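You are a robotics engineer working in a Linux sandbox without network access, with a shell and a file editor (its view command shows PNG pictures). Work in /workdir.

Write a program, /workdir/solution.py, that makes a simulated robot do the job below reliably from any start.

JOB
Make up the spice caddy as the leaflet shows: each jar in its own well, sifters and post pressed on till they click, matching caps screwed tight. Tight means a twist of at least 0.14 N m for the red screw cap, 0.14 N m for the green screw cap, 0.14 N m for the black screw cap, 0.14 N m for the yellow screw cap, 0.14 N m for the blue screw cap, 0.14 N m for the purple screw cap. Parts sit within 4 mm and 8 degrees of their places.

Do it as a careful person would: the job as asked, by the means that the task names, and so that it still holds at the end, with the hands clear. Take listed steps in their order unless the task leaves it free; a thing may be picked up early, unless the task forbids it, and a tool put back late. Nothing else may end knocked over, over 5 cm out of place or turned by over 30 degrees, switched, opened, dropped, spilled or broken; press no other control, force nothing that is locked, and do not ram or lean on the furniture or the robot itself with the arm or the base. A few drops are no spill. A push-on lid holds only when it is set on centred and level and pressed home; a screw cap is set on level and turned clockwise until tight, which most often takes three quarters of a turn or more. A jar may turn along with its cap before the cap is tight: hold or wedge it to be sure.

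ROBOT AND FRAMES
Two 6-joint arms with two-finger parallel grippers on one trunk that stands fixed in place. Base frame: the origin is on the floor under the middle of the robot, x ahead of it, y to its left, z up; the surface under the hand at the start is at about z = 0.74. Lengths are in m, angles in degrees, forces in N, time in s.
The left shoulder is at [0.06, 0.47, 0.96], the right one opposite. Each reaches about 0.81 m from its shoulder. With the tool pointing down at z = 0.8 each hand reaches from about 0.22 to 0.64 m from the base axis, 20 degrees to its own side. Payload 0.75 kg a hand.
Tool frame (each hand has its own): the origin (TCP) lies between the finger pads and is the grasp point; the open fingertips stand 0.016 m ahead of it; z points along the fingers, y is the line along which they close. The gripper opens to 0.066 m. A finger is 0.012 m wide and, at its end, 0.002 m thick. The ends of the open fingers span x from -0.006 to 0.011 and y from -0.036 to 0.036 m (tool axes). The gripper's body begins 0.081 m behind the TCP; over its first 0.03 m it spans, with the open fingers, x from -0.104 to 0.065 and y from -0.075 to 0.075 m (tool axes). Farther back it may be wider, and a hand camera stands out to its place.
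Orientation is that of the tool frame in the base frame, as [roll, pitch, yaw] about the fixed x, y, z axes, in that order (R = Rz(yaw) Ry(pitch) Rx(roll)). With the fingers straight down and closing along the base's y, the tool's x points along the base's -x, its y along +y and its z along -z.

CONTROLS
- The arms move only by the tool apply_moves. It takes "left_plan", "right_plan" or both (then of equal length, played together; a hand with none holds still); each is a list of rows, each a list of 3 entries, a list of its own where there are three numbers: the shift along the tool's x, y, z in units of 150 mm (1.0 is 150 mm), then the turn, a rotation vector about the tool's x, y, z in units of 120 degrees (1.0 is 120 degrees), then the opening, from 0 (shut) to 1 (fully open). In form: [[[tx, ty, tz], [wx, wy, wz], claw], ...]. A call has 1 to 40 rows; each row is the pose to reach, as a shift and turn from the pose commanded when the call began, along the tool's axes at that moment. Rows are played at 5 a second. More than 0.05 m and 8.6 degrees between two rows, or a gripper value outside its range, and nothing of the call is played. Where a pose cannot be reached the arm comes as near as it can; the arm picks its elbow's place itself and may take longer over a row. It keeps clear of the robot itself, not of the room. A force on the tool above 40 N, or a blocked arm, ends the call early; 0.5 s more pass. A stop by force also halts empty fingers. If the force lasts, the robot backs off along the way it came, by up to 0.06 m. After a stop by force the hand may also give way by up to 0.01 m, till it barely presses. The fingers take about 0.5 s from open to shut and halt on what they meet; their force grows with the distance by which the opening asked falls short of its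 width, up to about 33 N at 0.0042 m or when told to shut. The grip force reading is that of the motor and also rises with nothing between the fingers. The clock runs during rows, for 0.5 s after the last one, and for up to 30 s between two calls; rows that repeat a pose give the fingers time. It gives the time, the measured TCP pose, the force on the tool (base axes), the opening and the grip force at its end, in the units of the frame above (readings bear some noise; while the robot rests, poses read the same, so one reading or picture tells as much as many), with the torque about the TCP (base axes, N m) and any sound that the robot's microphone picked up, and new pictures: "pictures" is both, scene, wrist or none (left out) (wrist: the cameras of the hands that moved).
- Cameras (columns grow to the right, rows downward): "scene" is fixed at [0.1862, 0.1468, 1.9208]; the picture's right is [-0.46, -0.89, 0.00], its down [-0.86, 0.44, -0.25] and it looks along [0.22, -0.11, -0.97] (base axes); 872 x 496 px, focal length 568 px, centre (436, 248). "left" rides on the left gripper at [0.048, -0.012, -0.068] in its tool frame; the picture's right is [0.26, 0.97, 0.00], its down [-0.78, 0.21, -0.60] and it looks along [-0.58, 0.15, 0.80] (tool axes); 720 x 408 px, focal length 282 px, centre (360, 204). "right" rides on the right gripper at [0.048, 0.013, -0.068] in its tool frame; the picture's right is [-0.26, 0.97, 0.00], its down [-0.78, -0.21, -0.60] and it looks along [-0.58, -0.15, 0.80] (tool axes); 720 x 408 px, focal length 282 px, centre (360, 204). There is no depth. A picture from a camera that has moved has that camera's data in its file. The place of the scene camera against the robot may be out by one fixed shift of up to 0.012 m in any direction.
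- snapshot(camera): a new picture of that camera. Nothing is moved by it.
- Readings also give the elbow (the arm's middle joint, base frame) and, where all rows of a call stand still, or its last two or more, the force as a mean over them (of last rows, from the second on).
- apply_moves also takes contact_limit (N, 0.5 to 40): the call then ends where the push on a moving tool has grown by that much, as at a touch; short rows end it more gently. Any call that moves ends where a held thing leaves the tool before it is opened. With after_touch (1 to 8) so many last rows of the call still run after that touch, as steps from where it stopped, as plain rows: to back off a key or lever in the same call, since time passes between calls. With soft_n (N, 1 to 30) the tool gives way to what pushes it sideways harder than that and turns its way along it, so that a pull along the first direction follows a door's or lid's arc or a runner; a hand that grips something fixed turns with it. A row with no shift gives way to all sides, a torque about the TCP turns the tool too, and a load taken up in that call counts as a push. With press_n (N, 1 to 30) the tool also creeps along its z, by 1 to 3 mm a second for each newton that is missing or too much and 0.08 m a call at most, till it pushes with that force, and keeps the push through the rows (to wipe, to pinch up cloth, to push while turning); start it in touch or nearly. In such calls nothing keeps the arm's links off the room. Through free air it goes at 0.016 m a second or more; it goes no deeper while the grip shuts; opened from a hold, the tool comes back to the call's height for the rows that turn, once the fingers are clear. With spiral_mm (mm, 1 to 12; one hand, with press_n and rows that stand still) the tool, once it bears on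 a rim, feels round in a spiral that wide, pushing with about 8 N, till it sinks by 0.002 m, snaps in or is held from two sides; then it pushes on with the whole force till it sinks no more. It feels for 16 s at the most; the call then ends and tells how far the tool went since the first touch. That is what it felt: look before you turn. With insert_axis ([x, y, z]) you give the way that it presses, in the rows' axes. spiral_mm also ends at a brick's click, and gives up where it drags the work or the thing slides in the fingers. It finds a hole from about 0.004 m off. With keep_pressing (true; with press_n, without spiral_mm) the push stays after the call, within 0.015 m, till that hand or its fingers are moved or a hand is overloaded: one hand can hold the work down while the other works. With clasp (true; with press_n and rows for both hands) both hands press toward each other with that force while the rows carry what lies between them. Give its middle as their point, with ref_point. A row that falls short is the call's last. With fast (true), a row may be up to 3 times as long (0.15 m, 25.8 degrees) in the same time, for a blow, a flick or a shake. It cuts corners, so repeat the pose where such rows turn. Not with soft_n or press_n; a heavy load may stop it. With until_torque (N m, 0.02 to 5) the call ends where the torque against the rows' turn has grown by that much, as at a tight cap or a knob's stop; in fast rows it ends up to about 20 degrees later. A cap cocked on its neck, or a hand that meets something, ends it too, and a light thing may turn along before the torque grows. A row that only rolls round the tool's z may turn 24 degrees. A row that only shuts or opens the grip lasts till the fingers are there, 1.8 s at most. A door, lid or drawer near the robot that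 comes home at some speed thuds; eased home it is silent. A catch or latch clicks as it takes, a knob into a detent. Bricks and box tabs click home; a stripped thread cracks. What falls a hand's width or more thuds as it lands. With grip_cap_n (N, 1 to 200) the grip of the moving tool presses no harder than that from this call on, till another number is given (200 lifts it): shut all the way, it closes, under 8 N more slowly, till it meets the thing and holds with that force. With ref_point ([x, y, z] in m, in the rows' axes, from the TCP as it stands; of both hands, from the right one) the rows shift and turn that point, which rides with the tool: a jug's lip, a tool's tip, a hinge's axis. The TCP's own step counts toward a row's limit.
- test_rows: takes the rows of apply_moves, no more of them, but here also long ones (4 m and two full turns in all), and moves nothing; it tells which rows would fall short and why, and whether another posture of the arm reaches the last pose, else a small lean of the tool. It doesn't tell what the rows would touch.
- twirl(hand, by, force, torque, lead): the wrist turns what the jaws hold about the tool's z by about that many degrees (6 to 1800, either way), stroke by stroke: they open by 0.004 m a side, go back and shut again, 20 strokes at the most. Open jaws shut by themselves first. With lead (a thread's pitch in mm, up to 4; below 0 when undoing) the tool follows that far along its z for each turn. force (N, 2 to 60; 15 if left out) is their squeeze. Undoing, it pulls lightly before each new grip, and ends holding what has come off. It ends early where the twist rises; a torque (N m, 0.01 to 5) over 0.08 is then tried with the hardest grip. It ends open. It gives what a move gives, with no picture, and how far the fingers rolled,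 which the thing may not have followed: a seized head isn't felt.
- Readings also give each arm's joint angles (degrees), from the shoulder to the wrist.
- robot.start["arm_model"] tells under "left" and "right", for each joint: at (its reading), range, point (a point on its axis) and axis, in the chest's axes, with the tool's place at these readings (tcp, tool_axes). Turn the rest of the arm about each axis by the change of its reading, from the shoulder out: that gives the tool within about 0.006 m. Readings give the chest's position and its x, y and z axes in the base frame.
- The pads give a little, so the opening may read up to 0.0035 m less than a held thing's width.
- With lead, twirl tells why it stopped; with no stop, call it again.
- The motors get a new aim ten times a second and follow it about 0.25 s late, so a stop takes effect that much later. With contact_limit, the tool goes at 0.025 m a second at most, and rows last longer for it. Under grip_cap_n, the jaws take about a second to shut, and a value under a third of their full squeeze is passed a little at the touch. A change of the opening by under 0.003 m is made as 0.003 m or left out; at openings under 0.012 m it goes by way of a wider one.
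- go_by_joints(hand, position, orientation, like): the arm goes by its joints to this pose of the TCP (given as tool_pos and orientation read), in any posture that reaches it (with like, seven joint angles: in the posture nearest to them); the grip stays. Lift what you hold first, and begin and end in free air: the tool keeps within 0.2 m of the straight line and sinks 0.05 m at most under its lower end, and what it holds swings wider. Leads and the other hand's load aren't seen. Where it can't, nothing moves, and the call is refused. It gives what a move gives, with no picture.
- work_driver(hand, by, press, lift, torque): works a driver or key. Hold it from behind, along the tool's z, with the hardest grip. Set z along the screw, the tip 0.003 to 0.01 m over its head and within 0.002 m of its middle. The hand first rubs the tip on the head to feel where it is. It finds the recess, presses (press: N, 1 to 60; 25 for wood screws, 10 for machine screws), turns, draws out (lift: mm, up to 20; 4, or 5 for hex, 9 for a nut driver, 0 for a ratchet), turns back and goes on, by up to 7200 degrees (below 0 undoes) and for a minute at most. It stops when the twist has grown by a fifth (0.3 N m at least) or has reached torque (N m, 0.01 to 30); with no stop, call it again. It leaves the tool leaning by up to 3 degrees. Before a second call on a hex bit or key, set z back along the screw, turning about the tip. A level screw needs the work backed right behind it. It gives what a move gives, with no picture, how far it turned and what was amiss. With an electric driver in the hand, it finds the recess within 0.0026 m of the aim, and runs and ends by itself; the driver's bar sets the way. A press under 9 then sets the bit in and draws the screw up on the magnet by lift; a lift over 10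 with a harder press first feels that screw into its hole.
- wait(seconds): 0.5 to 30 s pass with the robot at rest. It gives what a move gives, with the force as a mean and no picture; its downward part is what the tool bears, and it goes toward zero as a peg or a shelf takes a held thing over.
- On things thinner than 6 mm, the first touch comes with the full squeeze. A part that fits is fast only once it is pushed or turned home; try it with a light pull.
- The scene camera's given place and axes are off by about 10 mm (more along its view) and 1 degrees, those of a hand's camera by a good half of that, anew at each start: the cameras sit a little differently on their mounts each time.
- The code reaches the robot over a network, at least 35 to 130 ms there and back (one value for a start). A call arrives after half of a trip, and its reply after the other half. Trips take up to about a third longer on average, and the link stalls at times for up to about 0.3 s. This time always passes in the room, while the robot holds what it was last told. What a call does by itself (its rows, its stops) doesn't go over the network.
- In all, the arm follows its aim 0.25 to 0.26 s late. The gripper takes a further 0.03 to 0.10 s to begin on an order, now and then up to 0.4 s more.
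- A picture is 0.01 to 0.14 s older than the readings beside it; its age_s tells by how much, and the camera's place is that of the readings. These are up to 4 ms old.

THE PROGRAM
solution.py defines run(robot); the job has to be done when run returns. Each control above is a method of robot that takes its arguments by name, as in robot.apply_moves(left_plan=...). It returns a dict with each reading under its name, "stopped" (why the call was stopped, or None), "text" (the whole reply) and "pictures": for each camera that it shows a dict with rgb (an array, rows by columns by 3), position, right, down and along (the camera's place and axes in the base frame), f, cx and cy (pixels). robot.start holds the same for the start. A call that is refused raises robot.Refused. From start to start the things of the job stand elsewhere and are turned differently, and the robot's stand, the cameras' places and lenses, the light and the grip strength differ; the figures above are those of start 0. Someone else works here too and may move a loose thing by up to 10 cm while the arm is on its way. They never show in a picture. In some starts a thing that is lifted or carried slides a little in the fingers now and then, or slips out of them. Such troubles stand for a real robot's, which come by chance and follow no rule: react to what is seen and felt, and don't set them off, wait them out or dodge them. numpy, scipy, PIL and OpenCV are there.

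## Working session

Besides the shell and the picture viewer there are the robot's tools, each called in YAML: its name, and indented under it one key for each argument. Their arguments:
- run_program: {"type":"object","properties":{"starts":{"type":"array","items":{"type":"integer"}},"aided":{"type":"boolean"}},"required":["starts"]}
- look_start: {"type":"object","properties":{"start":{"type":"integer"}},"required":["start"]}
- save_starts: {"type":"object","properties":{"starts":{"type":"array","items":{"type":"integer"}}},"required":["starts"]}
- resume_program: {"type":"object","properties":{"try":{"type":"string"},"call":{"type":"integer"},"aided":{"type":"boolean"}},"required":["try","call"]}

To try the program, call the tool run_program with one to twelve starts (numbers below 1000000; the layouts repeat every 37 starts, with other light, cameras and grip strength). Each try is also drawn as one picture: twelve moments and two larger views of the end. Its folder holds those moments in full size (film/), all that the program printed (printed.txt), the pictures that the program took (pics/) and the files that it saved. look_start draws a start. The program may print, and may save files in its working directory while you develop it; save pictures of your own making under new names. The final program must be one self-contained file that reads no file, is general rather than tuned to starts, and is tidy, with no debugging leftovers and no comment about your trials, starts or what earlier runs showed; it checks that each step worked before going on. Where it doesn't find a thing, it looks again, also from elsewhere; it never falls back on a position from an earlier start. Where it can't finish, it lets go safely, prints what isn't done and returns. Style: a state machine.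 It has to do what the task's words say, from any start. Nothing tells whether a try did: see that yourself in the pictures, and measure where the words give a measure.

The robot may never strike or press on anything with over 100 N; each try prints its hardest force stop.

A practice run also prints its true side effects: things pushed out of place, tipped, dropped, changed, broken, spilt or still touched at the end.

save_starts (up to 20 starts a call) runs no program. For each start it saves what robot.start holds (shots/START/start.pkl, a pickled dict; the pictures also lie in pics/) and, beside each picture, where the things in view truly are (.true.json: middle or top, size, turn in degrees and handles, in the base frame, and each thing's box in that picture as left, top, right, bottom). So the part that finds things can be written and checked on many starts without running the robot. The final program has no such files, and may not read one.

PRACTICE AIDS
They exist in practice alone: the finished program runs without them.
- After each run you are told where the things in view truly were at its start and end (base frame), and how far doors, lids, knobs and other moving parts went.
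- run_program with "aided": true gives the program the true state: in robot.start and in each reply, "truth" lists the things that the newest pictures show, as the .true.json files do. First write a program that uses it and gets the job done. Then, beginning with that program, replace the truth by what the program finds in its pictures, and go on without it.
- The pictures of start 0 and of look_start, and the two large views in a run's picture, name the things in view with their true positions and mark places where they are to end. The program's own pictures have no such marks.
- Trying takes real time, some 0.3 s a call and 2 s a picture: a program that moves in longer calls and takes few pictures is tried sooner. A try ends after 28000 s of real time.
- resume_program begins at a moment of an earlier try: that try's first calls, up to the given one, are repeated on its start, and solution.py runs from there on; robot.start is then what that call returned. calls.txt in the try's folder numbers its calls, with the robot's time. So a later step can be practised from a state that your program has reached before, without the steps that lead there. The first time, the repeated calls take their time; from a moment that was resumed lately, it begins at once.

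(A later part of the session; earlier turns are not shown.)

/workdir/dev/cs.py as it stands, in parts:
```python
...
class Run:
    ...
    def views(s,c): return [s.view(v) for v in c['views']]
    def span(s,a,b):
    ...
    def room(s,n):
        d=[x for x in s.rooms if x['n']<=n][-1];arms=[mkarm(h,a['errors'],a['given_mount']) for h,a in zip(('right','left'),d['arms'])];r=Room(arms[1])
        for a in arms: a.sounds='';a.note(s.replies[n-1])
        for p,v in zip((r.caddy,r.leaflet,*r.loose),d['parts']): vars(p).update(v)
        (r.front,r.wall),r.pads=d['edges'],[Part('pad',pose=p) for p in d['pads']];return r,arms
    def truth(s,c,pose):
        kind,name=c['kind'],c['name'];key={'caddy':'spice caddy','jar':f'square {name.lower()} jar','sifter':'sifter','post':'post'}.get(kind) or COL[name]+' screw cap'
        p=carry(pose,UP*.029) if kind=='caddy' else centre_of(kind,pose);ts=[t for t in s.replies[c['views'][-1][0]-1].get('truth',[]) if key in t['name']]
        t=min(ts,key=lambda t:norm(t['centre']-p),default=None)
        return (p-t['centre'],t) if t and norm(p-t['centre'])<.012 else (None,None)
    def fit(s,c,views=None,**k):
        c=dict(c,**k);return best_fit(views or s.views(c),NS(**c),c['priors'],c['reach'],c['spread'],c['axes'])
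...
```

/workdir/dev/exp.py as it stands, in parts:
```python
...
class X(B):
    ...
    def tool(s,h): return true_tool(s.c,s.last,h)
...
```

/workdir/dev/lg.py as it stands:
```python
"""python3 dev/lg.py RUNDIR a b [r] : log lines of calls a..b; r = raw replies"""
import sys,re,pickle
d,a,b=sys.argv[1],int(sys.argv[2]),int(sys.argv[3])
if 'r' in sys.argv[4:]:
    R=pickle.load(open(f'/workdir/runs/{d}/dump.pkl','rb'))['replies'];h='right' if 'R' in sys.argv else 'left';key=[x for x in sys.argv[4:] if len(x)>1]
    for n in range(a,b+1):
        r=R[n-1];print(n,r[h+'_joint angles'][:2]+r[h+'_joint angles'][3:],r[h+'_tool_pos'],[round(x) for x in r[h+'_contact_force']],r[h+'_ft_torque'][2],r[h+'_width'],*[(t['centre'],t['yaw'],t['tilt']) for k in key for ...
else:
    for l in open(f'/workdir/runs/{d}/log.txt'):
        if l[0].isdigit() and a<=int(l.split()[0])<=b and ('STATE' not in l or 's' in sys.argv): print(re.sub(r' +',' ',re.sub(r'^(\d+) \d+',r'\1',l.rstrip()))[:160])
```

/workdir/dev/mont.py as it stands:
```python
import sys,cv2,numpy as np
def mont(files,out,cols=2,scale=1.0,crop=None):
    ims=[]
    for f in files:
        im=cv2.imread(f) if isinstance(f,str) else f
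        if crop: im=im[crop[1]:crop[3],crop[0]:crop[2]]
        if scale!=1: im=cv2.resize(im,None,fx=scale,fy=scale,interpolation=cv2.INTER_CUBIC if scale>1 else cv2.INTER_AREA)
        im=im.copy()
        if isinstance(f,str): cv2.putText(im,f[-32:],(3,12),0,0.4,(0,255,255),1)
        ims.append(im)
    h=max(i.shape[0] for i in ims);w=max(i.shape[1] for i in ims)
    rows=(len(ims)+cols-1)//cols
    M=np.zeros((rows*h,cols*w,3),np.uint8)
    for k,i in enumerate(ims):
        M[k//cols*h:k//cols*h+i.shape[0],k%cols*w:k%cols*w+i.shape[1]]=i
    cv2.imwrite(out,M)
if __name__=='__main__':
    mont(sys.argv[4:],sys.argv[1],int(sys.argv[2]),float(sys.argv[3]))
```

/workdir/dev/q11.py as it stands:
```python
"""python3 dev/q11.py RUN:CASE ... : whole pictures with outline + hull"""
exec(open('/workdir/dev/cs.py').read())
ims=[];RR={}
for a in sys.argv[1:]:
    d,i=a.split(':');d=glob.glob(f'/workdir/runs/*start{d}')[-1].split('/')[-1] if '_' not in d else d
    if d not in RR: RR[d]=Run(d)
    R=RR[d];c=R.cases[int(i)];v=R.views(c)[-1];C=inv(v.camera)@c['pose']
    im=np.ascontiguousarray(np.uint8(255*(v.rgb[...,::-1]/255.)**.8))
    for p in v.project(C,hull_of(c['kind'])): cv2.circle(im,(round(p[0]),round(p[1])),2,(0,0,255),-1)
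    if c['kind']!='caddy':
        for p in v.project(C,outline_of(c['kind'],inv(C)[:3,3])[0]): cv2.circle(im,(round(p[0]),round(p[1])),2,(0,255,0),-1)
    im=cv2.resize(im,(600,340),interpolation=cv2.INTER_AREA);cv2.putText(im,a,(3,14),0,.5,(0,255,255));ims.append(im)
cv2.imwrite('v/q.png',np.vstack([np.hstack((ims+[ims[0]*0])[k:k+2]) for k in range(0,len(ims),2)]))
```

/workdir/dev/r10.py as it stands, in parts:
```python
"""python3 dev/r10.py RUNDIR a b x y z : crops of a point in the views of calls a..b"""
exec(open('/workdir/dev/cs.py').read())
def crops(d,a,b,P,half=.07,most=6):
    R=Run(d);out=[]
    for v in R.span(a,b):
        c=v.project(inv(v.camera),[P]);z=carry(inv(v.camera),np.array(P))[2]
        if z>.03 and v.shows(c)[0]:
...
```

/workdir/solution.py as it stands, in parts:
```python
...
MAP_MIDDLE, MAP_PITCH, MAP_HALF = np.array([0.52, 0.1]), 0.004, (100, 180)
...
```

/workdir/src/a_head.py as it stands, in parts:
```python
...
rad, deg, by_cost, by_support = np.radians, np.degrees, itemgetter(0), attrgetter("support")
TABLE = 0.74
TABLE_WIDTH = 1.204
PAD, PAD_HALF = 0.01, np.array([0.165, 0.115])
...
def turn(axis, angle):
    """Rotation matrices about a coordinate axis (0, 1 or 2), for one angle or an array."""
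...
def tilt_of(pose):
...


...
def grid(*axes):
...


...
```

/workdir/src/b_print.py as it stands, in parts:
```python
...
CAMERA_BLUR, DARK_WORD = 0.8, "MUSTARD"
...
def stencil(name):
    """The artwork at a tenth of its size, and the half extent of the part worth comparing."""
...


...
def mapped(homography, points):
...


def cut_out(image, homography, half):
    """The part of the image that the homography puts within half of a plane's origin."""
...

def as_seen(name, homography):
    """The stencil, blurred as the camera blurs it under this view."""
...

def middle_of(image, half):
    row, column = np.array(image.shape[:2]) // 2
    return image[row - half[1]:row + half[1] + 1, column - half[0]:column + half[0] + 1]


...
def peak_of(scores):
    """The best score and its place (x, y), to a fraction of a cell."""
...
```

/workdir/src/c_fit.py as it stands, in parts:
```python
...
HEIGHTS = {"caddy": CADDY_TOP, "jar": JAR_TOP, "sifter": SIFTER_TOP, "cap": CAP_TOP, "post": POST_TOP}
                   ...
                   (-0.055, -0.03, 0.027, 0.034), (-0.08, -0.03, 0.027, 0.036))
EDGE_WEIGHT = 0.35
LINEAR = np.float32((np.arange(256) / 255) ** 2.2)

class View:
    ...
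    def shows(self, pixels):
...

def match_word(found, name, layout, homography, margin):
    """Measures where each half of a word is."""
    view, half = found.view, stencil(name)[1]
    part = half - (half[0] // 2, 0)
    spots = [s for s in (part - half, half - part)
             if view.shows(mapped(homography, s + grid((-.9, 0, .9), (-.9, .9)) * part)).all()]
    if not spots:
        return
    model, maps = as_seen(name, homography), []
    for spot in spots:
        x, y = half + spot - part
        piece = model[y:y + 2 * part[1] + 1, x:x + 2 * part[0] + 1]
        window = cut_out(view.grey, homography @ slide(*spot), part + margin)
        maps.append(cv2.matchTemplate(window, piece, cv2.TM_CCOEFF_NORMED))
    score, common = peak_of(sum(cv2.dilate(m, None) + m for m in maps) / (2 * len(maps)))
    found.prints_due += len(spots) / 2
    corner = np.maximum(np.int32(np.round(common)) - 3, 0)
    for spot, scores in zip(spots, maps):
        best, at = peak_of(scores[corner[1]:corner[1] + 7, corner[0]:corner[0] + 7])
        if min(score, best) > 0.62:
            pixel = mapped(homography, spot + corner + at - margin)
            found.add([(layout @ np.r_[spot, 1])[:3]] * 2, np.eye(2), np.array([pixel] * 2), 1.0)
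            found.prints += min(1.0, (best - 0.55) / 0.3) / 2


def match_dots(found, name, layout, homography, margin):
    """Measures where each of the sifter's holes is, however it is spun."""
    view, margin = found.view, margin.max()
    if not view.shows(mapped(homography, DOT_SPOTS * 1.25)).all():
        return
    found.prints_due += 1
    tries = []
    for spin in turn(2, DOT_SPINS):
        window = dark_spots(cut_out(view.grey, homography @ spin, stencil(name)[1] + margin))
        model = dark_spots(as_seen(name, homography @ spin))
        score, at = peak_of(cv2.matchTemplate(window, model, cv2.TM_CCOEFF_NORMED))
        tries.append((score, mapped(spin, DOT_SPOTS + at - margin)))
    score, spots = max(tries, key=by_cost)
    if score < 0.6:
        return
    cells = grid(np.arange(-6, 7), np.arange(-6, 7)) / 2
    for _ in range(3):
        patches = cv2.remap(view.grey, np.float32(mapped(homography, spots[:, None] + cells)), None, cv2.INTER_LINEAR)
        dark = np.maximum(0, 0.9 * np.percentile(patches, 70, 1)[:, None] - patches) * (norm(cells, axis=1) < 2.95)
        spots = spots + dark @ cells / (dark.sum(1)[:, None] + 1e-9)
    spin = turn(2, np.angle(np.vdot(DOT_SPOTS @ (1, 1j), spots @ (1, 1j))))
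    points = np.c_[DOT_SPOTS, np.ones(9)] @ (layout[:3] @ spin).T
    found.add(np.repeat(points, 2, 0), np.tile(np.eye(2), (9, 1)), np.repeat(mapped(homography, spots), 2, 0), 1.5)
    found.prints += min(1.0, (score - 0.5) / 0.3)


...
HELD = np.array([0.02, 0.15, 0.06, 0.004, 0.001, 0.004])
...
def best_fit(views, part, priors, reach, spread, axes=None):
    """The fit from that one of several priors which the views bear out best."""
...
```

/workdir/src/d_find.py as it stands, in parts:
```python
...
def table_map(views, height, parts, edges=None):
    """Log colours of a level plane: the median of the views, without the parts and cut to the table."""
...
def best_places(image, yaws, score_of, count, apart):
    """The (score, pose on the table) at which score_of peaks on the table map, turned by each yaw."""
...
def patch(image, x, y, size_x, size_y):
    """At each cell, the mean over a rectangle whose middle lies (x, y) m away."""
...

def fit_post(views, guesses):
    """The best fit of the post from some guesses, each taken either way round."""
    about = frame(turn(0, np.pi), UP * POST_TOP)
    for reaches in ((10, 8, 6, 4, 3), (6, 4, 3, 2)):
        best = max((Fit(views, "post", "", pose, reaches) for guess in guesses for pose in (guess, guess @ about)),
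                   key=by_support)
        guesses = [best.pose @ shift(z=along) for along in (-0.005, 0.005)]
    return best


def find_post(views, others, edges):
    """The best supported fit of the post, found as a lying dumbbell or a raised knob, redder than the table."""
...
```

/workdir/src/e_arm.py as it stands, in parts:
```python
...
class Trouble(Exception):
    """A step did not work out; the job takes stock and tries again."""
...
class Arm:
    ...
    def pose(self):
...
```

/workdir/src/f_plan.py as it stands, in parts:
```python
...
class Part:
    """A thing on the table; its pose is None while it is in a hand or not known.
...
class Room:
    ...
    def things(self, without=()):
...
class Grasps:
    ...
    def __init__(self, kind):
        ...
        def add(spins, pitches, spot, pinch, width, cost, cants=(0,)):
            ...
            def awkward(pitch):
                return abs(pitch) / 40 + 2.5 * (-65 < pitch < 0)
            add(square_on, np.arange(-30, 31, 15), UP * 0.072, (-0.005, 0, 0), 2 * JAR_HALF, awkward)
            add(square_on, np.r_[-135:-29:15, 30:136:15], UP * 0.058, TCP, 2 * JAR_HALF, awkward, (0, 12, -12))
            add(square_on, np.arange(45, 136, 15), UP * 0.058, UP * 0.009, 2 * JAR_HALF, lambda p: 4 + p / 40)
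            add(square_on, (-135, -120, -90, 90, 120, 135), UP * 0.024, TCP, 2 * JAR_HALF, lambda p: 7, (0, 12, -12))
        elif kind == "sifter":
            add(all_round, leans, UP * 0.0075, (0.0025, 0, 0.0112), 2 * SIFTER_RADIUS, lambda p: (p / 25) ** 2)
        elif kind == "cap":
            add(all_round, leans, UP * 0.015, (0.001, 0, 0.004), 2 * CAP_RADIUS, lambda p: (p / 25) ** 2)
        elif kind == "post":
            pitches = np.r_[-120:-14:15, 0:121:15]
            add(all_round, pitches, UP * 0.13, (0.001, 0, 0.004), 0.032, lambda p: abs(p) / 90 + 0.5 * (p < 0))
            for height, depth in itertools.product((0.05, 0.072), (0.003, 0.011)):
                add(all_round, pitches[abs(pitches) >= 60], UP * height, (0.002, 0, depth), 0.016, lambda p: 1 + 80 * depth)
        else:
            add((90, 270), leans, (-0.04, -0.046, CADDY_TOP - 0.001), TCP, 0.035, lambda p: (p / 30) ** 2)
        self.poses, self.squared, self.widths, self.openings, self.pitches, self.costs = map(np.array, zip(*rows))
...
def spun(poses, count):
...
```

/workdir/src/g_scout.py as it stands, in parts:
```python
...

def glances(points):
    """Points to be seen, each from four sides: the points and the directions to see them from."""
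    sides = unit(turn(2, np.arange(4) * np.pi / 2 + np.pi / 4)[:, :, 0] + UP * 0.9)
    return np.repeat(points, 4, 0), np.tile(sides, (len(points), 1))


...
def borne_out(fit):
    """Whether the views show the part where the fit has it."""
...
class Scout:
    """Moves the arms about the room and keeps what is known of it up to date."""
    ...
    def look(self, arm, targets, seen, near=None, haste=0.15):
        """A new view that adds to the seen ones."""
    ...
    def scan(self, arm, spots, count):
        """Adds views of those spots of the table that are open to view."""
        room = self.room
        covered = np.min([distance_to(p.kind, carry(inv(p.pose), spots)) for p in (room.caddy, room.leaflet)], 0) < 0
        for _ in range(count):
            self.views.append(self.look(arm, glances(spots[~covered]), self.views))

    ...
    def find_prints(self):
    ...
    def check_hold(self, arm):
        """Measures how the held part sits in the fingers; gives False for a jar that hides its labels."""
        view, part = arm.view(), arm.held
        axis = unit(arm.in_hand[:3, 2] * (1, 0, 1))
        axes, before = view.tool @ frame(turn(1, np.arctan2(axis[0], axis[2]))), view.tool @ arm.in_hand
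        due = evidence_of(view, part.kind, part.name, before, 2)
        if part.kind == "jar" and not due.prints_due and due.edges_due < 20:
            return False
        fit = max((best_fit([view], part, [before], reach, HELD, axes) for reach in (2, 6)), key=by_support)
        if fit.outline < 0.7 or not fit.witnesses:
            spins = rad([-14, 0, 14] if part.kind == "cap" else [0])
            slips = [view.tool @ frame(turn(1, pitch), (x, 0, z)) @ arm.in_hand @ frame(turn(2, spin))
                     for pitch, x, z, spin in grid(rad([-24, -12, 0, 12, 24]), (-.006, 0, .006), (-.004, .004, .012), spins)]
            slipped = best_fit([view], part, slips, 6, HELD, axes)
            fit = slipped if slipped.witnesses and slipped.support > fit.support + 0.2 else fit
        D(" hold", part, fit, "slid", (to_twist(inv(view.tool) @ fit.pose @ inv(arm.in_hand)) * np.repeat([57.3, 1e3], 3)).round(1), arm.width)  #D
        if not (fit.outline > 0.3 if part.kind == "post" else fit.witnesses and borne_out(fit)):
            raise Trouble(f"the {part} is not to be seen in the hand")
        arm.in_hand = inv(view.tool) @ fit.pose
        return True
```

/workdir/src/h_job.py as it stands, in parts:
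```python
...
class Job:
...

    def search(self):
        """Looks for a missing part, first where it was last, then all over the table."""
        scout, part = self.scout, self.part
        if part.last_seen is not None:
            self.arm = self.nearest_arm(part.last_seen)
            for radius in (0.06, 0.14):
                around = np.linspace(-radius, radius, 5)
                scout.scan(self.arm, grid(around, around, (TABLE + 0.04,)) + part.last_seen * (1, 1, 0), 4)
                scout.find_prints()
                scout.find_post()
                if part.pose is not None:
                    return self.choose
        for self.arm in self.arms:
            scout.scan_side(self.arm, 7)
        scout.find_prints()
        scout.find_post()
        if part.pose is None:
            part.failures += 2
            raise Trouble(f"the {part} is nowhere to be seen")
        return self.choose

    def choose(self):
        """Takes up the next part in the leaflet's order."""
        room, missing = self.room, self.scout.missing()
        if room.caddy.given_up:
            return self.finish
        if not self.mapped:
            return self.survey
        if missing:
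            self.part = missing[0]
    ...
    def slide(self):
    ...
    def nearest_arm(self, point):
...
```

View /workdir/v/q.png

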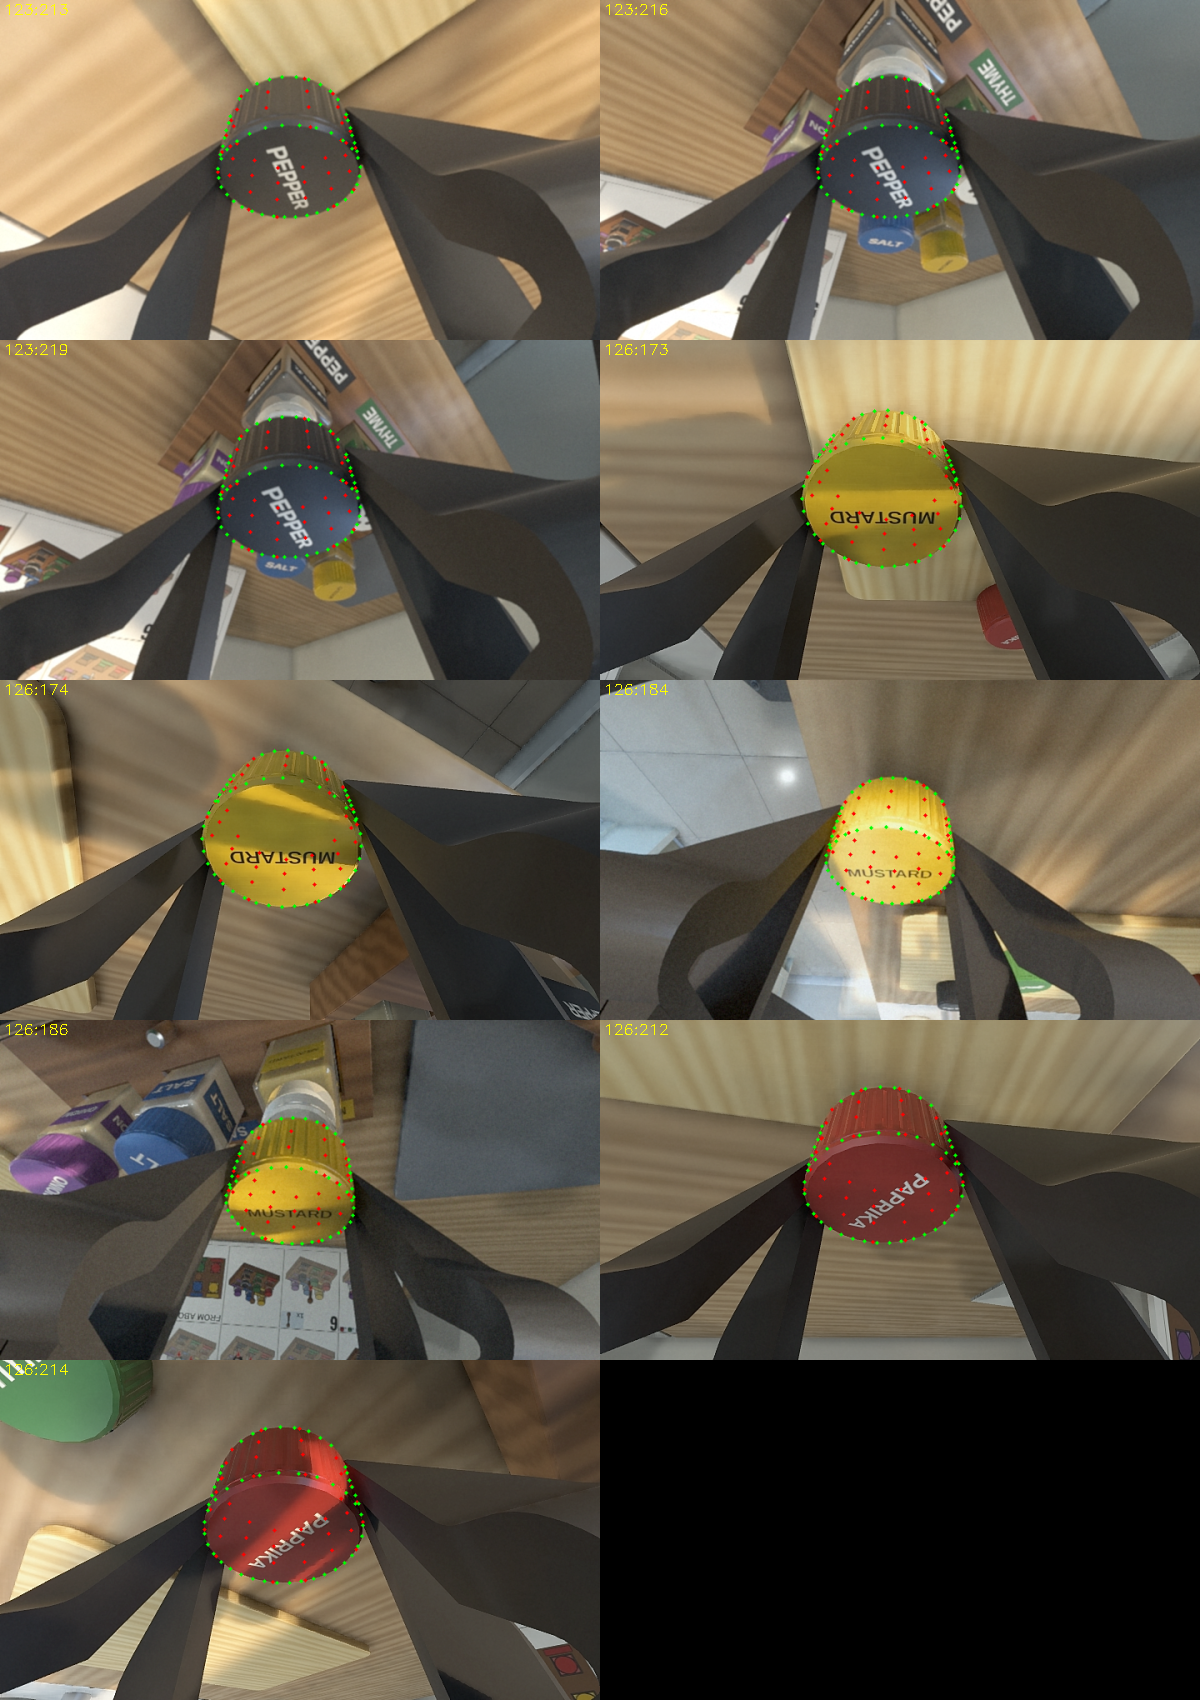

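```bash
cd /workdir; grep -h "found salt cap" runs/021_start127/log.txt; grep -h "found mustard jar" runs/021_start129/log.txt; for d in runs/02[01]_*; do echo $d $(grep -c "STATE search" $d/log.txt) $(grep "STATE search" $d/log.txt | awk '{print $1,$5,$6","}'); done
```

```text
146 321 found salt cap p6.8/7.5 o0.87/772 w15 [ 0.5926 -0.278   0.7596] t17.3 #-1
152 354 found mustard jar p3.0/3.0 o0.83/360 w9 [0.4928 0.5014 0.8029] t0.4 err[ 0 -1  1] tt0 #-1
runs/020_start115 1 930 salt cap,
runs/020_start116 1 78 mustard jar,
runs/020_start117 0
runs/020_start118 3 82 paprika sifter, 116 paprika sifter, 148 paprika sifter,
runs/020_start119 1 532 onion sifter,
runs/020_start120 1 823 onion cap,
runs/020_start121 4 638 paprika jar, 681 paprika jar, 722 paprika jar, 1601 post left,
runs/020_start122 1 905 salt cap,
runs/021_start123 3 368 mustard jar, 1256 pepper cap, 1608 post left,
runs/021_start124 4 80 onion jar, 112 onion jar, 145 onion jar, 239 paprika jar,
runs/021_start125 0
runs/021_start126 2 1064 mustard cap, 1221 paprika cap,
runs/021_start127 3 81 salt cap, 115 salt cap, 469 thyme jar,
runs/021_start128 1 85 salt jar,
runs/021_start129 3 90 mustard jar, 122 mustard jar, 803 paprika sifter,
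runs/021_start147 1 172 pepper jar,
```

```bash
cd /workdir && cat > dev/r16.py <<'E'
__name__='x';exec(open('/workdir/dev/r10.py').read())
mont(crops('021_start127',1,113,(.5926,-.278,.7596),.05)+crops('021_start129',1,120,(.4928,.5014,.803))+crops('021_start128',1,85,(.623,.479,.802))+crops('020_start116',1,78,[t['centre'] for t in Run('020_start116').replies[77]['truth'] if 'mustard jar' in t['name']][0]),'v/q.png',6)
E
python3 dev/r16.py
```

```text
021_start127 11
021_start129 7
021_start128 7
020_start116 6
```

View /workdir/v/q.png

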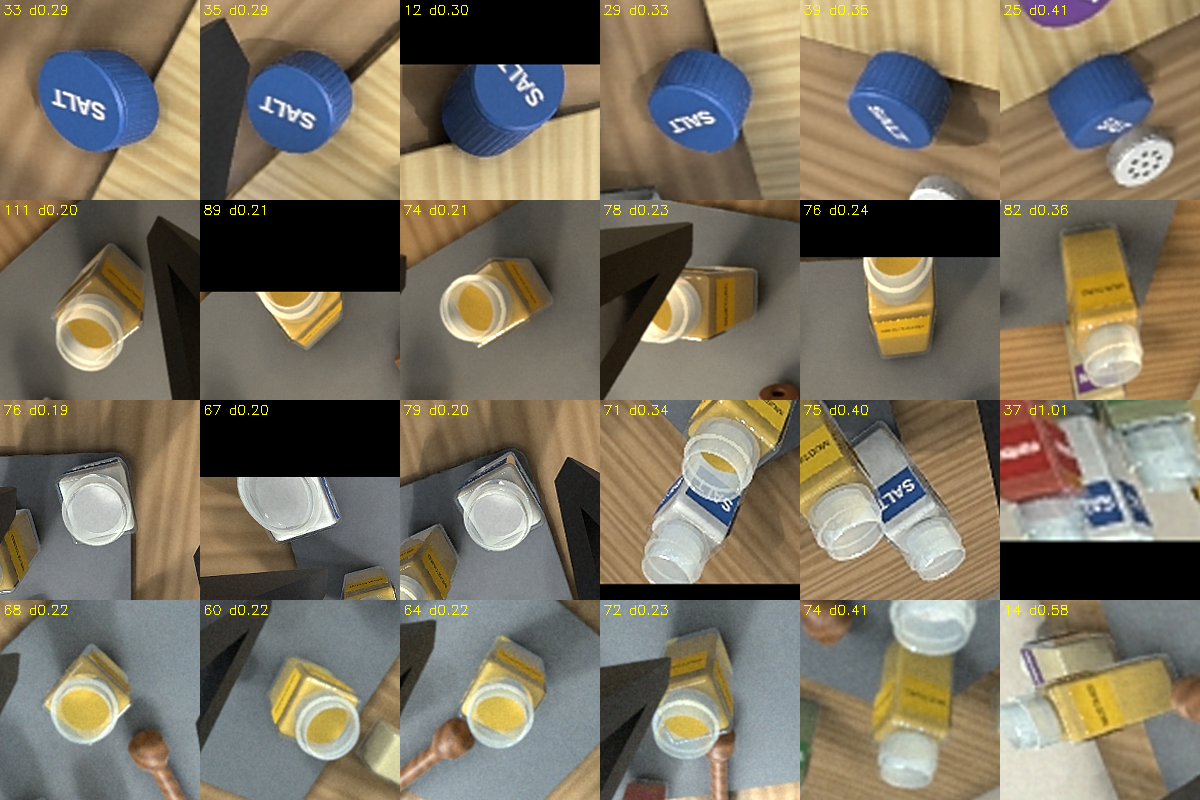

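```bash
cd /workdir && python3 - <<'E'
from dev.ed import *
sub('d','''def fit_post(views, guesses):''','''def odd_places(colours):
    """The places where something stands out from the table on all sides, the most striking first."""
    def stands_out(image):
        around = [patch(image, *offset, 0.02, 0.02) for offset in 0.052 * turn(2, rad(range(0, 360, 45)))[:, :2, 0]]
        return np.sort(norm(patch(image, 0, 0, 0.024, 0.024) - np.array(around), axis=3), 0)[:3].mean(0)
    return [pose[:3, 3] for _, pose in best_places(colours - 0.5 * colours.mean(2, keepdims=True), [0], stands_out, 8, 25)]


def fit_post(views, guesses):''')
E
cat > dev/r17.py <<'E'
exec(open('/workdir/dev/cs.py').read())
for d in ['021_start129','021_start128','020_start116','021_start124','021_start126','021_start127']:
    R=Run(d);V=R.span(1,R.rooms[1]['n']);n=next((r['n'] for r in R.rooms[1:] if all(p['pose'] is not None for p in r['parts'])),R.rooms[1]['n']);room,arms=R.room(n);o=[];t=time.time()
    for p in room.loose:
        if p.pose is None: continue
        pl=odd_places(table_map(V,PAD/2+min(.055,HEIGHTS[p.kind]/2),room.things([p]),(room.front,room.wall)))
        e=[norm((x-p.centre)[:2]) for x in pl];o.append('%s%s'%(p.kind[0],np.argmin(e) if min(e)<.05 else '-'))
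    print(d,*o,'%.1fs'%(time.time()-t))
E
python3 dev/r17.py
```

```text
021_start129 j7 j5 j1 j1 j- j1 s3 s4 s3 s1 s6 s3 c1 c0 c0 c0 c0 c0 p- 4.7s
021_start128 j- j3 j0 j0 j- j0 s4 s2 s- s- s1 s- c0 c0 c0 c0 c2 c0 p6 4.6s
020_start116 j3 j- j1 j4 j2 j1 s3 s- s7 s1 s3 s6 c0 c0 c0 c0 c0 c0 p- 4.2s
021_start124 j7 j3 j- j- j4 s1 s0 s1 s- s- s1 c2 c0 c2 c0 c2 c0 p- 4.1s
021_start126 j2 j0 j0 j1 j- j2 s6 s3 s- s- s3 s5 c1 c0 c0 c0 c0 c0 p- 4.1s
021_start127 j- j- j4 j4 j5 j4 s5 s1 s- s4 s4 s7 c1 c1 c1 c1 c1 c2 p- 4.3s
```

```bash
cd /workdir && cat > dev/r18.py <<'E'
exec(open('/workdir/dev/cs.py').read())
ims=[]
for d,k in [('021_start129',2),('021_start128',1),('020_start116',2),('021_start127',1)]:
    R=Run(d);V=R.span(1,R.rooms[1]['n']);n=next((r['n'] for r in R.rooms[1:] if all(p['pose'] is not None for p in r['parts'])),R.rooms[1]['n']);room,arms=R.room(n);p=room.loose[k]
    C=table_map(V,.057,room.things([p]),(room.front,room.wall));im=cv2.resize(np.uint8(np.clip(np.exp(C)[...,::-1]*1.3,0,255)),None,fx=1.5,fy=1.5)
    px=lambda x:tuple(np.int32(((x[:2]-MAP_MIDDLE)/MAP_PITCH+MAP_HALF)*1.5))
    for i,x in enumerate(odd_places(C)): cv2.putText(im,str(i),px(x),0,.5,(0,0,255))
    cv2.circle(im,px(p.centre),18,(0,255,0));ims.append(im)
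cv2.imwrite('v/q.png',np.hstack(ims))
E
python3 dev/r18.py
```

```text
(no output)
```

View /workdir/v/q.png

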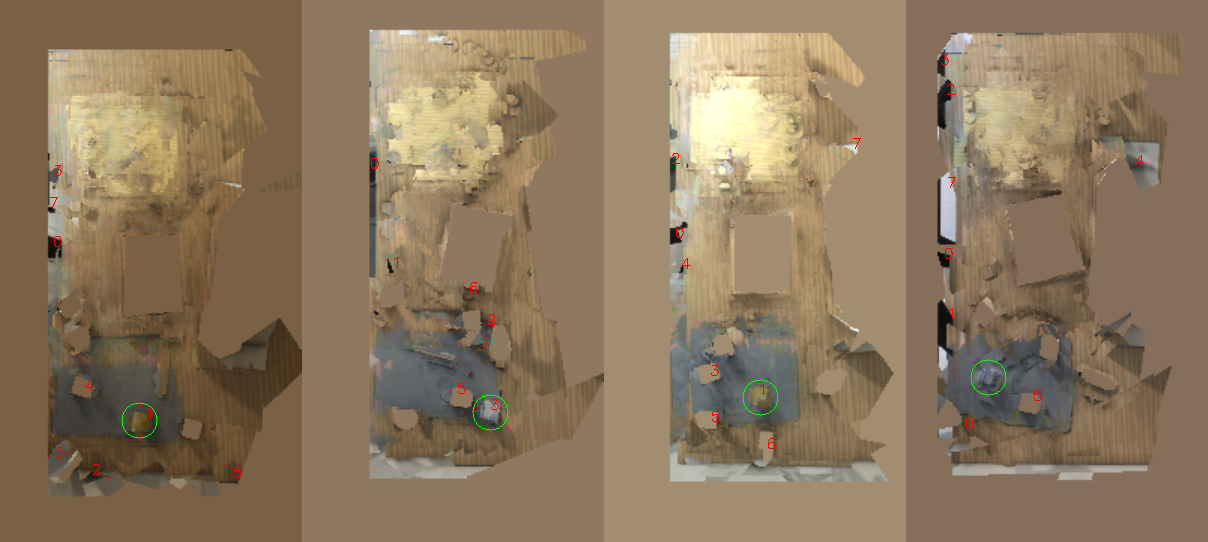

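```bash
cd /workdir && cp -r src /tmp/src_021b && python3 - <<'E'
from dev.ed import *
cut('d','def odd_places','def fit_post','')
cut('h','    def search(self):','    def choose(self):','''    def search(self):
        """Looks for a missing part patch by patch, outward from where it or its like was seen last."""
        scout, part, room = self.scout, self.part, self.room
        alike = [p.centre for p in room.things() if p.kind in (part.kind, "caddy")]
        likely = np.r_[(np.mean(alike, 0) if part.last_seen is None else part.last_seen)[:2], 0]
        patches = grid(room.front + np.arange(0.07, 0.5, 0.14), room.wall - np.arange(0.08, TABLE_WIDTH, 0.15), (0,))
        around = np.linspace(-0.06, 0.06, 5)
        for middle in [likely] + sorted(patches, key=lambda place: norm(place - likely)):
            self.arm = self.nearest_arm(middle)
            scout.scan(self.arm, grid(around, around, (TABLE + 0.05,)) + middle, 4)
            scout.find_prints()
            scout.find_post()
            if part.pose is not None:
                return self.choose
        part.failures += 3
        raise Trouble(f"the {part} is nowhere to be seen")

''')
sub('g','''        for _ in range(count):
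            self.views.append(self.look(arm, glances(spots[~covered]), self.views))''','''        for _ in range(0 if covered.all() else count):
            self.views = self.views[-MOST_VIEWS:] + [self.look(arm, glances(spots[~covered]), self.views)]''')
sub('g','''def glances(points):''','''MOST_VIEWS = 60


def glances(points):''')
cut('c','def match_word','def match_dots','''def match_word(found, name, layout, homography, margin):
    """Measures where each half of a word is, as it is seen or else with its shading evened out."""
    view, half = found.view, stencil(name)[1]
    part = half - (half[0] // 2, 0)
    spots = [s for s in (part - half, half - part)
             if view.shows(mapped(homography, s + grid((-.9, 0, .9), (-.9, .9)) * part)).all()]
    if not spots:
        return
    found.prints_due += len(spots) / 2
    model = as_seen(name, homography)
    pairs = [(cut_out(view.grey, homography @ slide(*spot), part + margin), cut_out(model, slide(*half + spot), part))
             for spot in spots]
    maps = [cv2.matchTemplate(window, piece, cv2.TM_CCOEFF_NORMED) for window, piece in pairs]
    sharp = np.linalg.det(mapped(homography, np.eye(2)) - mapped(homography, (0, 0))) ** 2 > SHARP_PRINT
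    for k, (window, piece) in enumerate(pairs):
        if sharp and maps[k].max() < 0.8:
            evened = cv2.matchTemplate(window / ground_of(window, name), piece - ground_of(piece, name), cv2.TM_CCOEFF_NORMED)
            maps[k] = max(maps[k], evened, key=np.max)
    score, common = peak_of(sum(cv2.dilate(m, None) + m for m in maps) / (2 * len(maps)))
    corner = np.maximum(np.int32(np.round(common)) - 3, 0)
    for spot, scores in zip(spots, maps):
        best, at = peak_of(scores[corner[1]:corner[1] + 7, corner[0]:corner[0] + 7])
        if min(score, best) > 0.62:
            pixel = mapped(homography, spot + corner + at - margin)
            found.add([(layout @ np.r_[spot, 1])[:3]] * 2, np.eye(2), np.array([pixel] * 2), 1.0)
            found.prints += min(1.0, (best - 0.55) / 0.3) / 2


''')
sub('c','EDGE_WEIGHT = 0.35\n','EDGE_WEIGHT, SHARP_PRINT = 0.35, 0.0\n')
sub('b','def middle_of(','''def ground_of(image, name):
    """An image of a word without its strokes."""
    return cv2.morphologyEx(image, cv2.MORPH_CLOSE if name == DARK_WORD else cv2.MORPH_OPEN, np.ones((9, 9))) + 1e-3


def middle_of(''')
E
cat > dev/r19.py <<'E'
"""effect of SHARP_PRINT on recorded cases whose prints were weak"""
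exec(open('/workdir/dev/cs.py').read())
for d in sys.argv[1:]:
    R=Run(d);L=open(f'runs/{d}/log.txt').read()
    for m in re.finditer(r'(\w+) (\w+ \w+) p([\d.]+)/([\d.]+) .* #(\d+)',L):
        if 'sifter' in m[2] or float(m[3])>=.8*float(m[4]): continue
        c=R.cases[int(m[5])]
        if len(c['priors'])>40: continue
        V=R.views(c);o=[]
        for SHARP_PRINT in (1e9,0):
            f=R.fit(c,V);e,_=R.truth(c,f.pose);o.append('p%.1f/%.1f o%.2f %s %s'%(f.prints,f.prints_due,f.outline,'OK' if borne_out(f) else '--',e is not None and (e*1e3).round().astype(int)))
        if o[0]!=o[1]: print(d[-3:],m[5],m[1],m[2],*o,sep=' | ')
E
python3 dev/r19.py 021_start12{3,4,6,7,9} 021_start147 020_start119
```

```text
123 | 165 | hold | onion cap | p0.6/1.0 o0.65 OK False | p1.0/1.0 o0.68 OK False
123 | 195 | hold | mustard cap | p0.3/0.5 o0.84 OK [ 0 -1  0] | p0.4/0.5 o0.84 OK [ 0 -1  0]
126 | 173 | hold | mustard cap | p0.3/0.5 o0.70 OK [-9  0  0] | p0.5/0.5 o0.70 OK [-9  0  0]
126 | 174 | hold | mustard cap | p0.0/0.5 o0.00 -- [-8  0 -1] | p0.3/0.5 o0.81 OK [-8  0 -1]
126 | 178 | hold | mustard cap | p0.2/0.5 o0.73 OK [-8  0  0] | p0.5/0.5 o0.73 OK [-8  0  0]
126 | 214 | hold | paprika cap | p0.0/1.0 o0.00 -- [-8  1 -2] | p0.9/1.0 o0.78 OK [-8  1 -1]
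126 | 217 | hold | paprika cap | p0.0/1.0 o0.00 -- [-9  1 -1] | p0.9/1.0 o0.65 OK [-9  1 -1]
126 | 220 | hold | paprika cap | p0.0/1.0 o0.00 -- [-9  1 -1] | p0.8/1.0 o0.71 OK [-9  1 -1]
127 | 172 | hold | mustard cap | p0.2/0.5 o0.78 OK [3 6 0] | p0.5/0.5 o0.78 OK [3 6 0]
119 | 122 | update | mustard jar | p0.4/1.5 o0.75 OK [ 2 -3 -1] | p0.9/1.5 o0.76 OK [ 2 -3 -1]
119 | 195 | hold | mustard cap | p0.3/0.5 o0.82 OK [ 1 -2  0] | p0.5/0.5 o0.82 OK [ 1 -2  0]
119 | 199 | hold | mustard cap | p0.2/0.5 o0.71 OK [ 1 -3  0] | p0.3/0.5 o0.71 OK [ 1 -3  0]
119 | 248 | hold | paprika cap | p0.2/0.5 o0.82 OK [ 2 -3  1] | p0.3/0.5 o0.84 OK [ 2 -3  1]
```

```bash
cd /workdir && python3 - <<'E'
from dev.ed import *
sub('c','''    sharp = np.linalg.det(mapped(homography, np.eye(2)) - mapped(homography, (0, 0))) ** 2 > SHARP_PRINT
''','')
sub('c','''        if sharp and maps[k].max() < 0.8:
            evened = cv2.matchTemplate(window / ground_of(window, name), piece - ground_of(piece, name), cv2.TM_CCOEFF_NORMED)
            maps[k] = max(maps[k], evened, key=np.max)''','''        if maps[k].max() < 0.8:
            evened = window / ground_of(window, name), piece - ground_of(piece, name)
            maps[k] = max(maps[k], cv2.matchTemplate(*evened, cv2.TM_CCOEFF_NORMED), key=np.max)''')
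sub('c','EDGE_WEIGHT, SHARP_PRINT = 0.35, 0.0\n','EDGE_WEIGHT = 0.35\n')
sub('c','''    if kind == "cap":
        return [(name,''','''    if kind == "cap" and name:
        return [(name,''')
sub('g','''        if fit.outline < 0.7 or not fit.witnesses:
''','''        if part.kind == "cap" and not fit.prints:
            by_outline = best_fit([view], Part("cap"), [before], 3, HELD, axes)
            fit = max(by_outline, best_fit([view], part, spun(by_outline.pose, 72), 3, HELD, axes), key=by_support)
        if fit.outline < 0.7 or not fit.witnesses:
''')
E
cat > dev/r20.py <<'E'
"""python3 dev/r20.py RUNDIR:CASE ... : redo check_hold from the first recorded case of a hold"""
exec(open('/workdir/dev/cs.py').read())
def D(*a): print(*['p%.1f/%.1f o%.2f/%d w%d'%(x.prints,x.prints_due,x.outline,x.edges_due,x.witnesses) if isinstance(x,Fit) else x for x in a])
for a in sys.argv[1:]:
    d,i=a.split(':');R=Run(d);c=R.cases[int(i)];v=R.views(c)[-1];arm=v.arm;arm.view=lambda:v;arm.held=Part(c['kind'],c['name']);arm.in_hand=inv(v.tool)@c['priors'][0];t=time.time()
    try: Scout(None,[]).check_hold(arm);print('   ',R.truth(c,v.tool@arm.in_hand),tilt_of(v.tool@arm.in_hand).round(1),'%.1fs'%(time.time()-t))
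    except Trouble as e: print(e)
E
python3 dev/r20.py 021_start123:216 021_start126:186 021_start126:214 021_start126:174 | cut -c1-250; python3 dev/lg.py 021_start147 120 200 | cut -c1-200
```

```text
 hold pepper cap p1.0/1.0 o0.59/32 w1 slid [-1.  -0.8 -6.   0.3  0.1  0.1] 0.0448
    (array([ 0.00145464, -0.00118504, -0.00036141]), {'name': 'black screw cap', 'centre': [0.348, 0.05, 0.884], 'size': [0.046, 0.046, 0.026], 'yaw': 62.0, 'tilt': 2, 'foot_top_z': [0.869, 0.898]}) 0.8 2.3s
 hold mustard cap p1.0/1.0 o0.78/32 w1 slid [-0.8 -2.7 -1.2  0.6 -0.  -0.4] 0.0445
    (array([-0.00813383,  0.00197986, -0.00029624]), {'name': 'yellow screw cap', 'centre': [0.458, 0.215, 0.888], 'size': [0.046, 0.046, 0.026], 'yaw': 77.0, 'tilt': 2, 'foot_top_z': [0.874, 0.902]}) 2.7 0.1s
 hold paprika cap p1.0/1.0 o0.79/33 w1 slid [-0.4  1.5 -0.  -0.1 -0.1 -0.4] 0.0445
    (array([-0.00820749,  0.00108843, -0.00116691]), {'name': 'red screw cap', 'centre': [0.412, -0.061, 0.784], 'size': [0.046, 0.046, 0.026], 'yaw': -89.0, 'tilt': 2, 'foot_top_z': [0.769, 0.798]}) 1.4 0.1s
 hold mustard cap p0.4/0.5 o0.84/32 w1 slid [-0.  -0.3  1.9  0.1  0.1 -0. ] 0.0445
    (array([-0.0080128 ,  0.00015198, -0.00106157]), {'name': 'yellow screw cap', 'centre': [0.339, -0.083, 0.78], 'size': [0.046, 0.046, 0.026], 'yaw': -64.0, 'tilt': 0, 'foot_top_z': [0.767, 0.793]}) 0.8 0.0s
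120 hold pepper sifter p1.0/1.0 o0.82/23 w1 [0.357 0.046 0.7695] t0.6 err[0 3 0] tt0 #7 slid [-0.2 0.9 -0.1 0.6 -0.2 -2.7] 0.0367
122 hold pepper sifter p1.0/1.0 o0.81/22 w1 [0.5607 0.4172 0.7806] t1.5 err[-3 4 0] tt1 #9 slid [ 0.6 0. 0.1 -0.1 -0. 0.1] 0.0367
126 creep 13.6/2.9 4.7/1.5 1.0/0.9 0.7/2.2 [-4. 0. 3.]
131 update pepper sifter p1.0/1.0 o0.62/32 w1 [0.5648 0.4186 0.7554] t1.1 err[-3 5 -1] tt0 #11 moved [ 0.2 0.3 -0.6]
131 berth [0.428 0.155] pepper jar thyme jar
131 plans pepper jar [(19.8, 'left', -90, False)]
135 update pepper jar p1.5/1.5 o0.78/59 w2 [0.529 0.2605 0.7832] t59.9 err[-2 4 -1] tt60 #12 moved [-0.1 -0.7 -1. ]
142 creep 47.2/3.3 27.6/1.2 13.2/2.7 5.4/1.2 1.5/0.6 0.2/0.4 [ 6. -0. -1.]
143 grip 0.0439
145 hold pepper jar p0.0/1.0 o0.00/0 w0 [0.5294 0.2609 0.8043] t60.0 err[-2 3 -2] tt60 #13 slid [-0. 0. -0. -0. 0. 0.] 0.0439
145 TROUBLE pepper jar the pepper jar is not to be seen in the hand
148 hold pepper jar p0.0/1.0 o0.00/0 w0 [0.5296 0.2607 0.83 ] t59.9 err[-1 3 -2] tt60 #16 slid [ 0. 0. -0. -0. 0. 0.] 0.0439
148 TROUBLE pepper jar the pepper jar is not to be seen in the hand
151 hold pepper jar p0.0/1.0 o0.00/0 w0 [0.5298 0.2601 0.854 ] t59.8 err[-2 3 -2] tt60 #19 slid [-0. -0. 0. 0. 0. 0.] 0.0439
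151 TROUBLE pepper jar the pepper jar is not to be seen in the hand
168 creep 96.4/0.4 86.6/1.0 76.7/1.1 67.3/0.6 56.9/0.1 45.5/1.3 36.8/0.3 28.1/1.1 19.0/0.0 9.1/0.0 3.4/0.3 1.2/0.3 1.1/0.4 0.9/0.4 [-1. 2. 12.]
180 found pepper jar p4.0/4.0 o0.84/159 w4 [0.3011 0.2042 0.7617] t90.7 err[-1 2 0] tt90 #-1
180 berth [0.428 0.155] pepper jar thyme jar
180 plans thyme jar [(4.8, 'left', 15, False)]
184 update thyme jar p2.0/2.0 o0.76/94 w2 [0.4737 0.2612 0.7848] t56.4 err[-2 4 -1] tt57 #22 moved [ 0.3 -0.4 -1.3]
191 creep 43.4/0.5 22.6/1.0 8.0/1.3 4.8/0.9 1.6/0.8 0.1/0.8 [ 6. -6. -2.]
192 grip 0.0429
194 hold thyme jar p1.0/1.0 o0.72/41 w1 [0.4738 0.2623 0.8068] t56.9 err[-2 3 0] tt57 #23 slid [ 0.2 0.7 0. 0.9 -0. -0.1] 0.0429
196 hold thyme jar p1.0/1.0 o0.82/40 w1 [0.639 0.5 0.8124] t1.2 err[-4 5 -1] tt1 #25 slid [ 0.1 0.2 -0.3 -0.1 0.2 0.1] 0.0429
200 creep 10.5/1.8 4.2/1.7 2.2/1.2 0.4/0.5 [2. 0. 2.]
```

```bash
cd /workdir; python3 dev/r20.py 021_start147:13 | cut -c1-250; python3 dev/q11.py 147:13 147:16;  python3 dev/lg.py 021_start129 735 806 | cut -c1-200; python3 dev/lg.py 021_start129 752 768 r | cut -c1-200
```

```text
 hold pepper jar p0.0/1.0 o0.00/0 w0 slid [ 0.  0.  0. -0.  0. -0.] 0.0439
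the pepper jar is not to be seen in the hand
738 update thyme jar p1.0/1.0 o0.55/66 w1 [0.4057 0.1781 0.8011] t1.4 err[ 1 0 -1] tt0 #110 moved [ 0.4 1.5 -1. ]
740 update thyme jar p1.5/1.5 o0.58/107 w2 [0.4049 0.177 0.8019] t1.3 err[ 0 -1 0] tt0 #111 moved [-1. -2.2 0.8]
742 hold thyme sifter p1.0/1.0 o0.75/23 w1 [0.4027 0.173 0.8771] t0.2 err[ 0 -1 1] tt1 #112 slid [-0.1 0.2 -0.1 0.2 -0. -0.2] 0.0367
745 creep 8.6/0.8 2.9/1.2 1.5/0.7 [-4. 3. 0.]
748 creep 5.5/3.1 5.3/3.2 5.0/2.8 [ 0. -2. 10.]
750 hold thyme sifter p1.0/1.0 o0.74/23 w1 [0.4078 0.1785 0.8737] t3.2 err[ 0 -1 1] tt3 #115 slid [ 0.6 3.5 0. -0.5 0.1 -0. ] 0.0367
753 creep 8.1/1.5 4.8/0.9 1.6/1.0 [-0. -1. 3.]
755 creep 2.8/1.4 -1.0/0.8 [-2. 3. 0.]
758 creep 3.4/0.3 3.2/0.4 3.0/0.4 [-4. 3. 13.]
759 press 9 [-1.3 2.4 13.1] 0.8627
760 press 15 [-0.1 0.7 19.1] 0.8625
761 !! snap None
761 press 20 [-1.6 0.9 22.6] 0.862 snap
762 !! pop None
765 plans paprika sifter [(3.5, 'right', 0, False)]
770 update paprika sifter p2.0/2.0 o0.77/73 w2 [ 0.5196 -0.421 0.7453] t0.1 err[ 0 -1 -1] tt0 #116 moved [-0.5 -0.3 -0.7]
775 creep 19.3/0.7 7.4/0.4 2.3/0.5 -1.1/0.4 [-6. -1. 2.]
776 grip 0.0371
778 hold paprika sifter p1.0/1.0 o0.83/25 w1 [ 0.5213 -0.4206 0.7707] t0.7 err[-1 -2 0] tt0 #117 slid [-0.1 0.4 -0.1 0.3 -0.1 -1.3] 0.0371
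780 hold paprika sifter p1.0/1.0 o0.77/25 w1 [0.2875 0.0012 0.7747] t1.8 err[-1 -1 0] tt2 #119 slid [ 0. -0.9 0.1 -0.1 -0.1 0.3] 0.0371
783 creep 13.0/1.5 4.0/3.3 0.7/1.9 [-4. -8. 4.]
788 update paprika sifter p1.0/1.0 o0.61/33 w1 [ 0.2863 -0. 0.7464] t0.7 err[ 0 -1 0] tt0 #121 moved [-0.3 -0.1 0.4]
788 plans paprika sifter [(0.0, 'left', 0, True)]
793 update paprika sifter p1.0/2.0 o0.81/38 w1 [ 0.2861 -0.0003 0.7466] t0.3 err[-5 80 1] tt0 #122 moved [-0.2 -0.3 0.2]
795 update paprika sifter p0.0/2.0 o0.00/0 w0 [ 0.2861 -0.0003 0.7466] t0.0 err[-5 80 1] tt0 #124 moved [0. 0. 0.]
797 update paprika sifter p0.0/3.0 o0.00/0 w0 [ 0.2861 -0.0003 0.7466] t0.0 err[-5 80 1] tt0 #126 moved [0. 0. 0.]
799 update paprika sifter p0.0/4.0 o0.00/0 w0 [ 0.2861 -0.0003 0.7466] t0.0 err[-5 80 1] tt0 #128 moved [0. 0. 0.]
801 update paprika sifter p0.0/5.0 o0.00/0 w0 [ 0.2861 -0.0003 0.7466] t0.0 err[-5 80 1] tt0 #130 moved [0. 0. 0.]
801 TROUBLE paprika sifter the paprika sifter is not where it was
752 [41.2, 22.8, 94.7, -2.5, 57.5, -6.9] [0.4075, 0.1759, 0.8761] [6, -4, -1] 0.02 0.0367
753 [41.2, 23.0, 95.0, -2.1, 56.7, -7.3] [0.4064, 0.1745, 0.8729] [0, -1, 3] 0.09 0.0367
754 [41.2, 23.8, 95.1, -2.1, 56.5, -7.3] [0.406, 0.1751, 0.867] [-2, 2, 1] -0.01 0.0367
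755 [41.2, 24.2, 95.1, -2.1, 56.0, -7.3] [0.4068, 0.1743, 0.8633] [-2, 3, 0] -0.01 0.0367
756 [41.3, 24.4, 95.0, -2.6, 55.9, -6.4] [0.4074, 0.1745, 0.8627] [-4, 4, 7] -0.06 0.0367
757 [41.4, 24.5, 94.9, -2.6, 56.0, -6.4] [0.4074, 0.1744, 0.8625] [-4, 4, 10] 0.09 0.0367
758 [41.4, 24.5, 94.9, -2.8, 56.1, -6.6] [0.4072, 0.1743, 0.8623] [-4, 3, 13] 0.05 0.0367
759 [41.4, 24.6, 94.8, -2.7, 56.3, -6.7] [0.4072, 0.1743, 0.8623] [-1, 2, 13] 0.02 0.0367
760 [41.5, 24.6, 94.8, -2.9, 56.3, -6.6] [0.407, 0.1742, 0.8622] [0, 1, 19] 0.02 0.0367
761 [41.5, 24.6, 94.9, -2.7, 56.2, -6.4] [0.4065, 0.1743, 0.8616] [-2, 1, 23] 0.08 0.0367
762 [41.5, 24.5, 94.8, -2.9, 56.0, -6.2] [0.4078, 0.1735, 0.8629] [1, -1, 2] -0.05 0.0367
763 [41.5, 24.5, 94.8, -2.9, 55.9, -6.2] [0.4082, 0.1734, 0.863] [-1, 0, 1] -0.04 0.0486
764 [41.5, 20.3, 93.0, -2.9, 61.5, -6.1] [0.4062, 0.1757, 0.9034] [0, 0, -3] 0.0 0.0486
765 [41.5, 20.3, 92.8, -2.8, 61.8, -6.2] [0.4055, 0.1753, 0.9043] [0, 0, -5] 0.07 0.0655
766 [7.1, -22.7, 118.4, -1.4, 83.2, 7.2] [0.3003, 0.4449, 1.0303] [4, -1, 2] -0.11 0.0655
767 [7.1, -22.9, 118.6, -1.3, 83.4, 7.2] [0.2987, 0.4449, 1.0301] [3, -1, 1] -0.07 0.0655
768 [7.1, -22.9, 118.6, -1.3, 83.4, 7.2] [0.2986, 0.4449, 1.03] [4, -1, 1] -0.06 0.0655
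```

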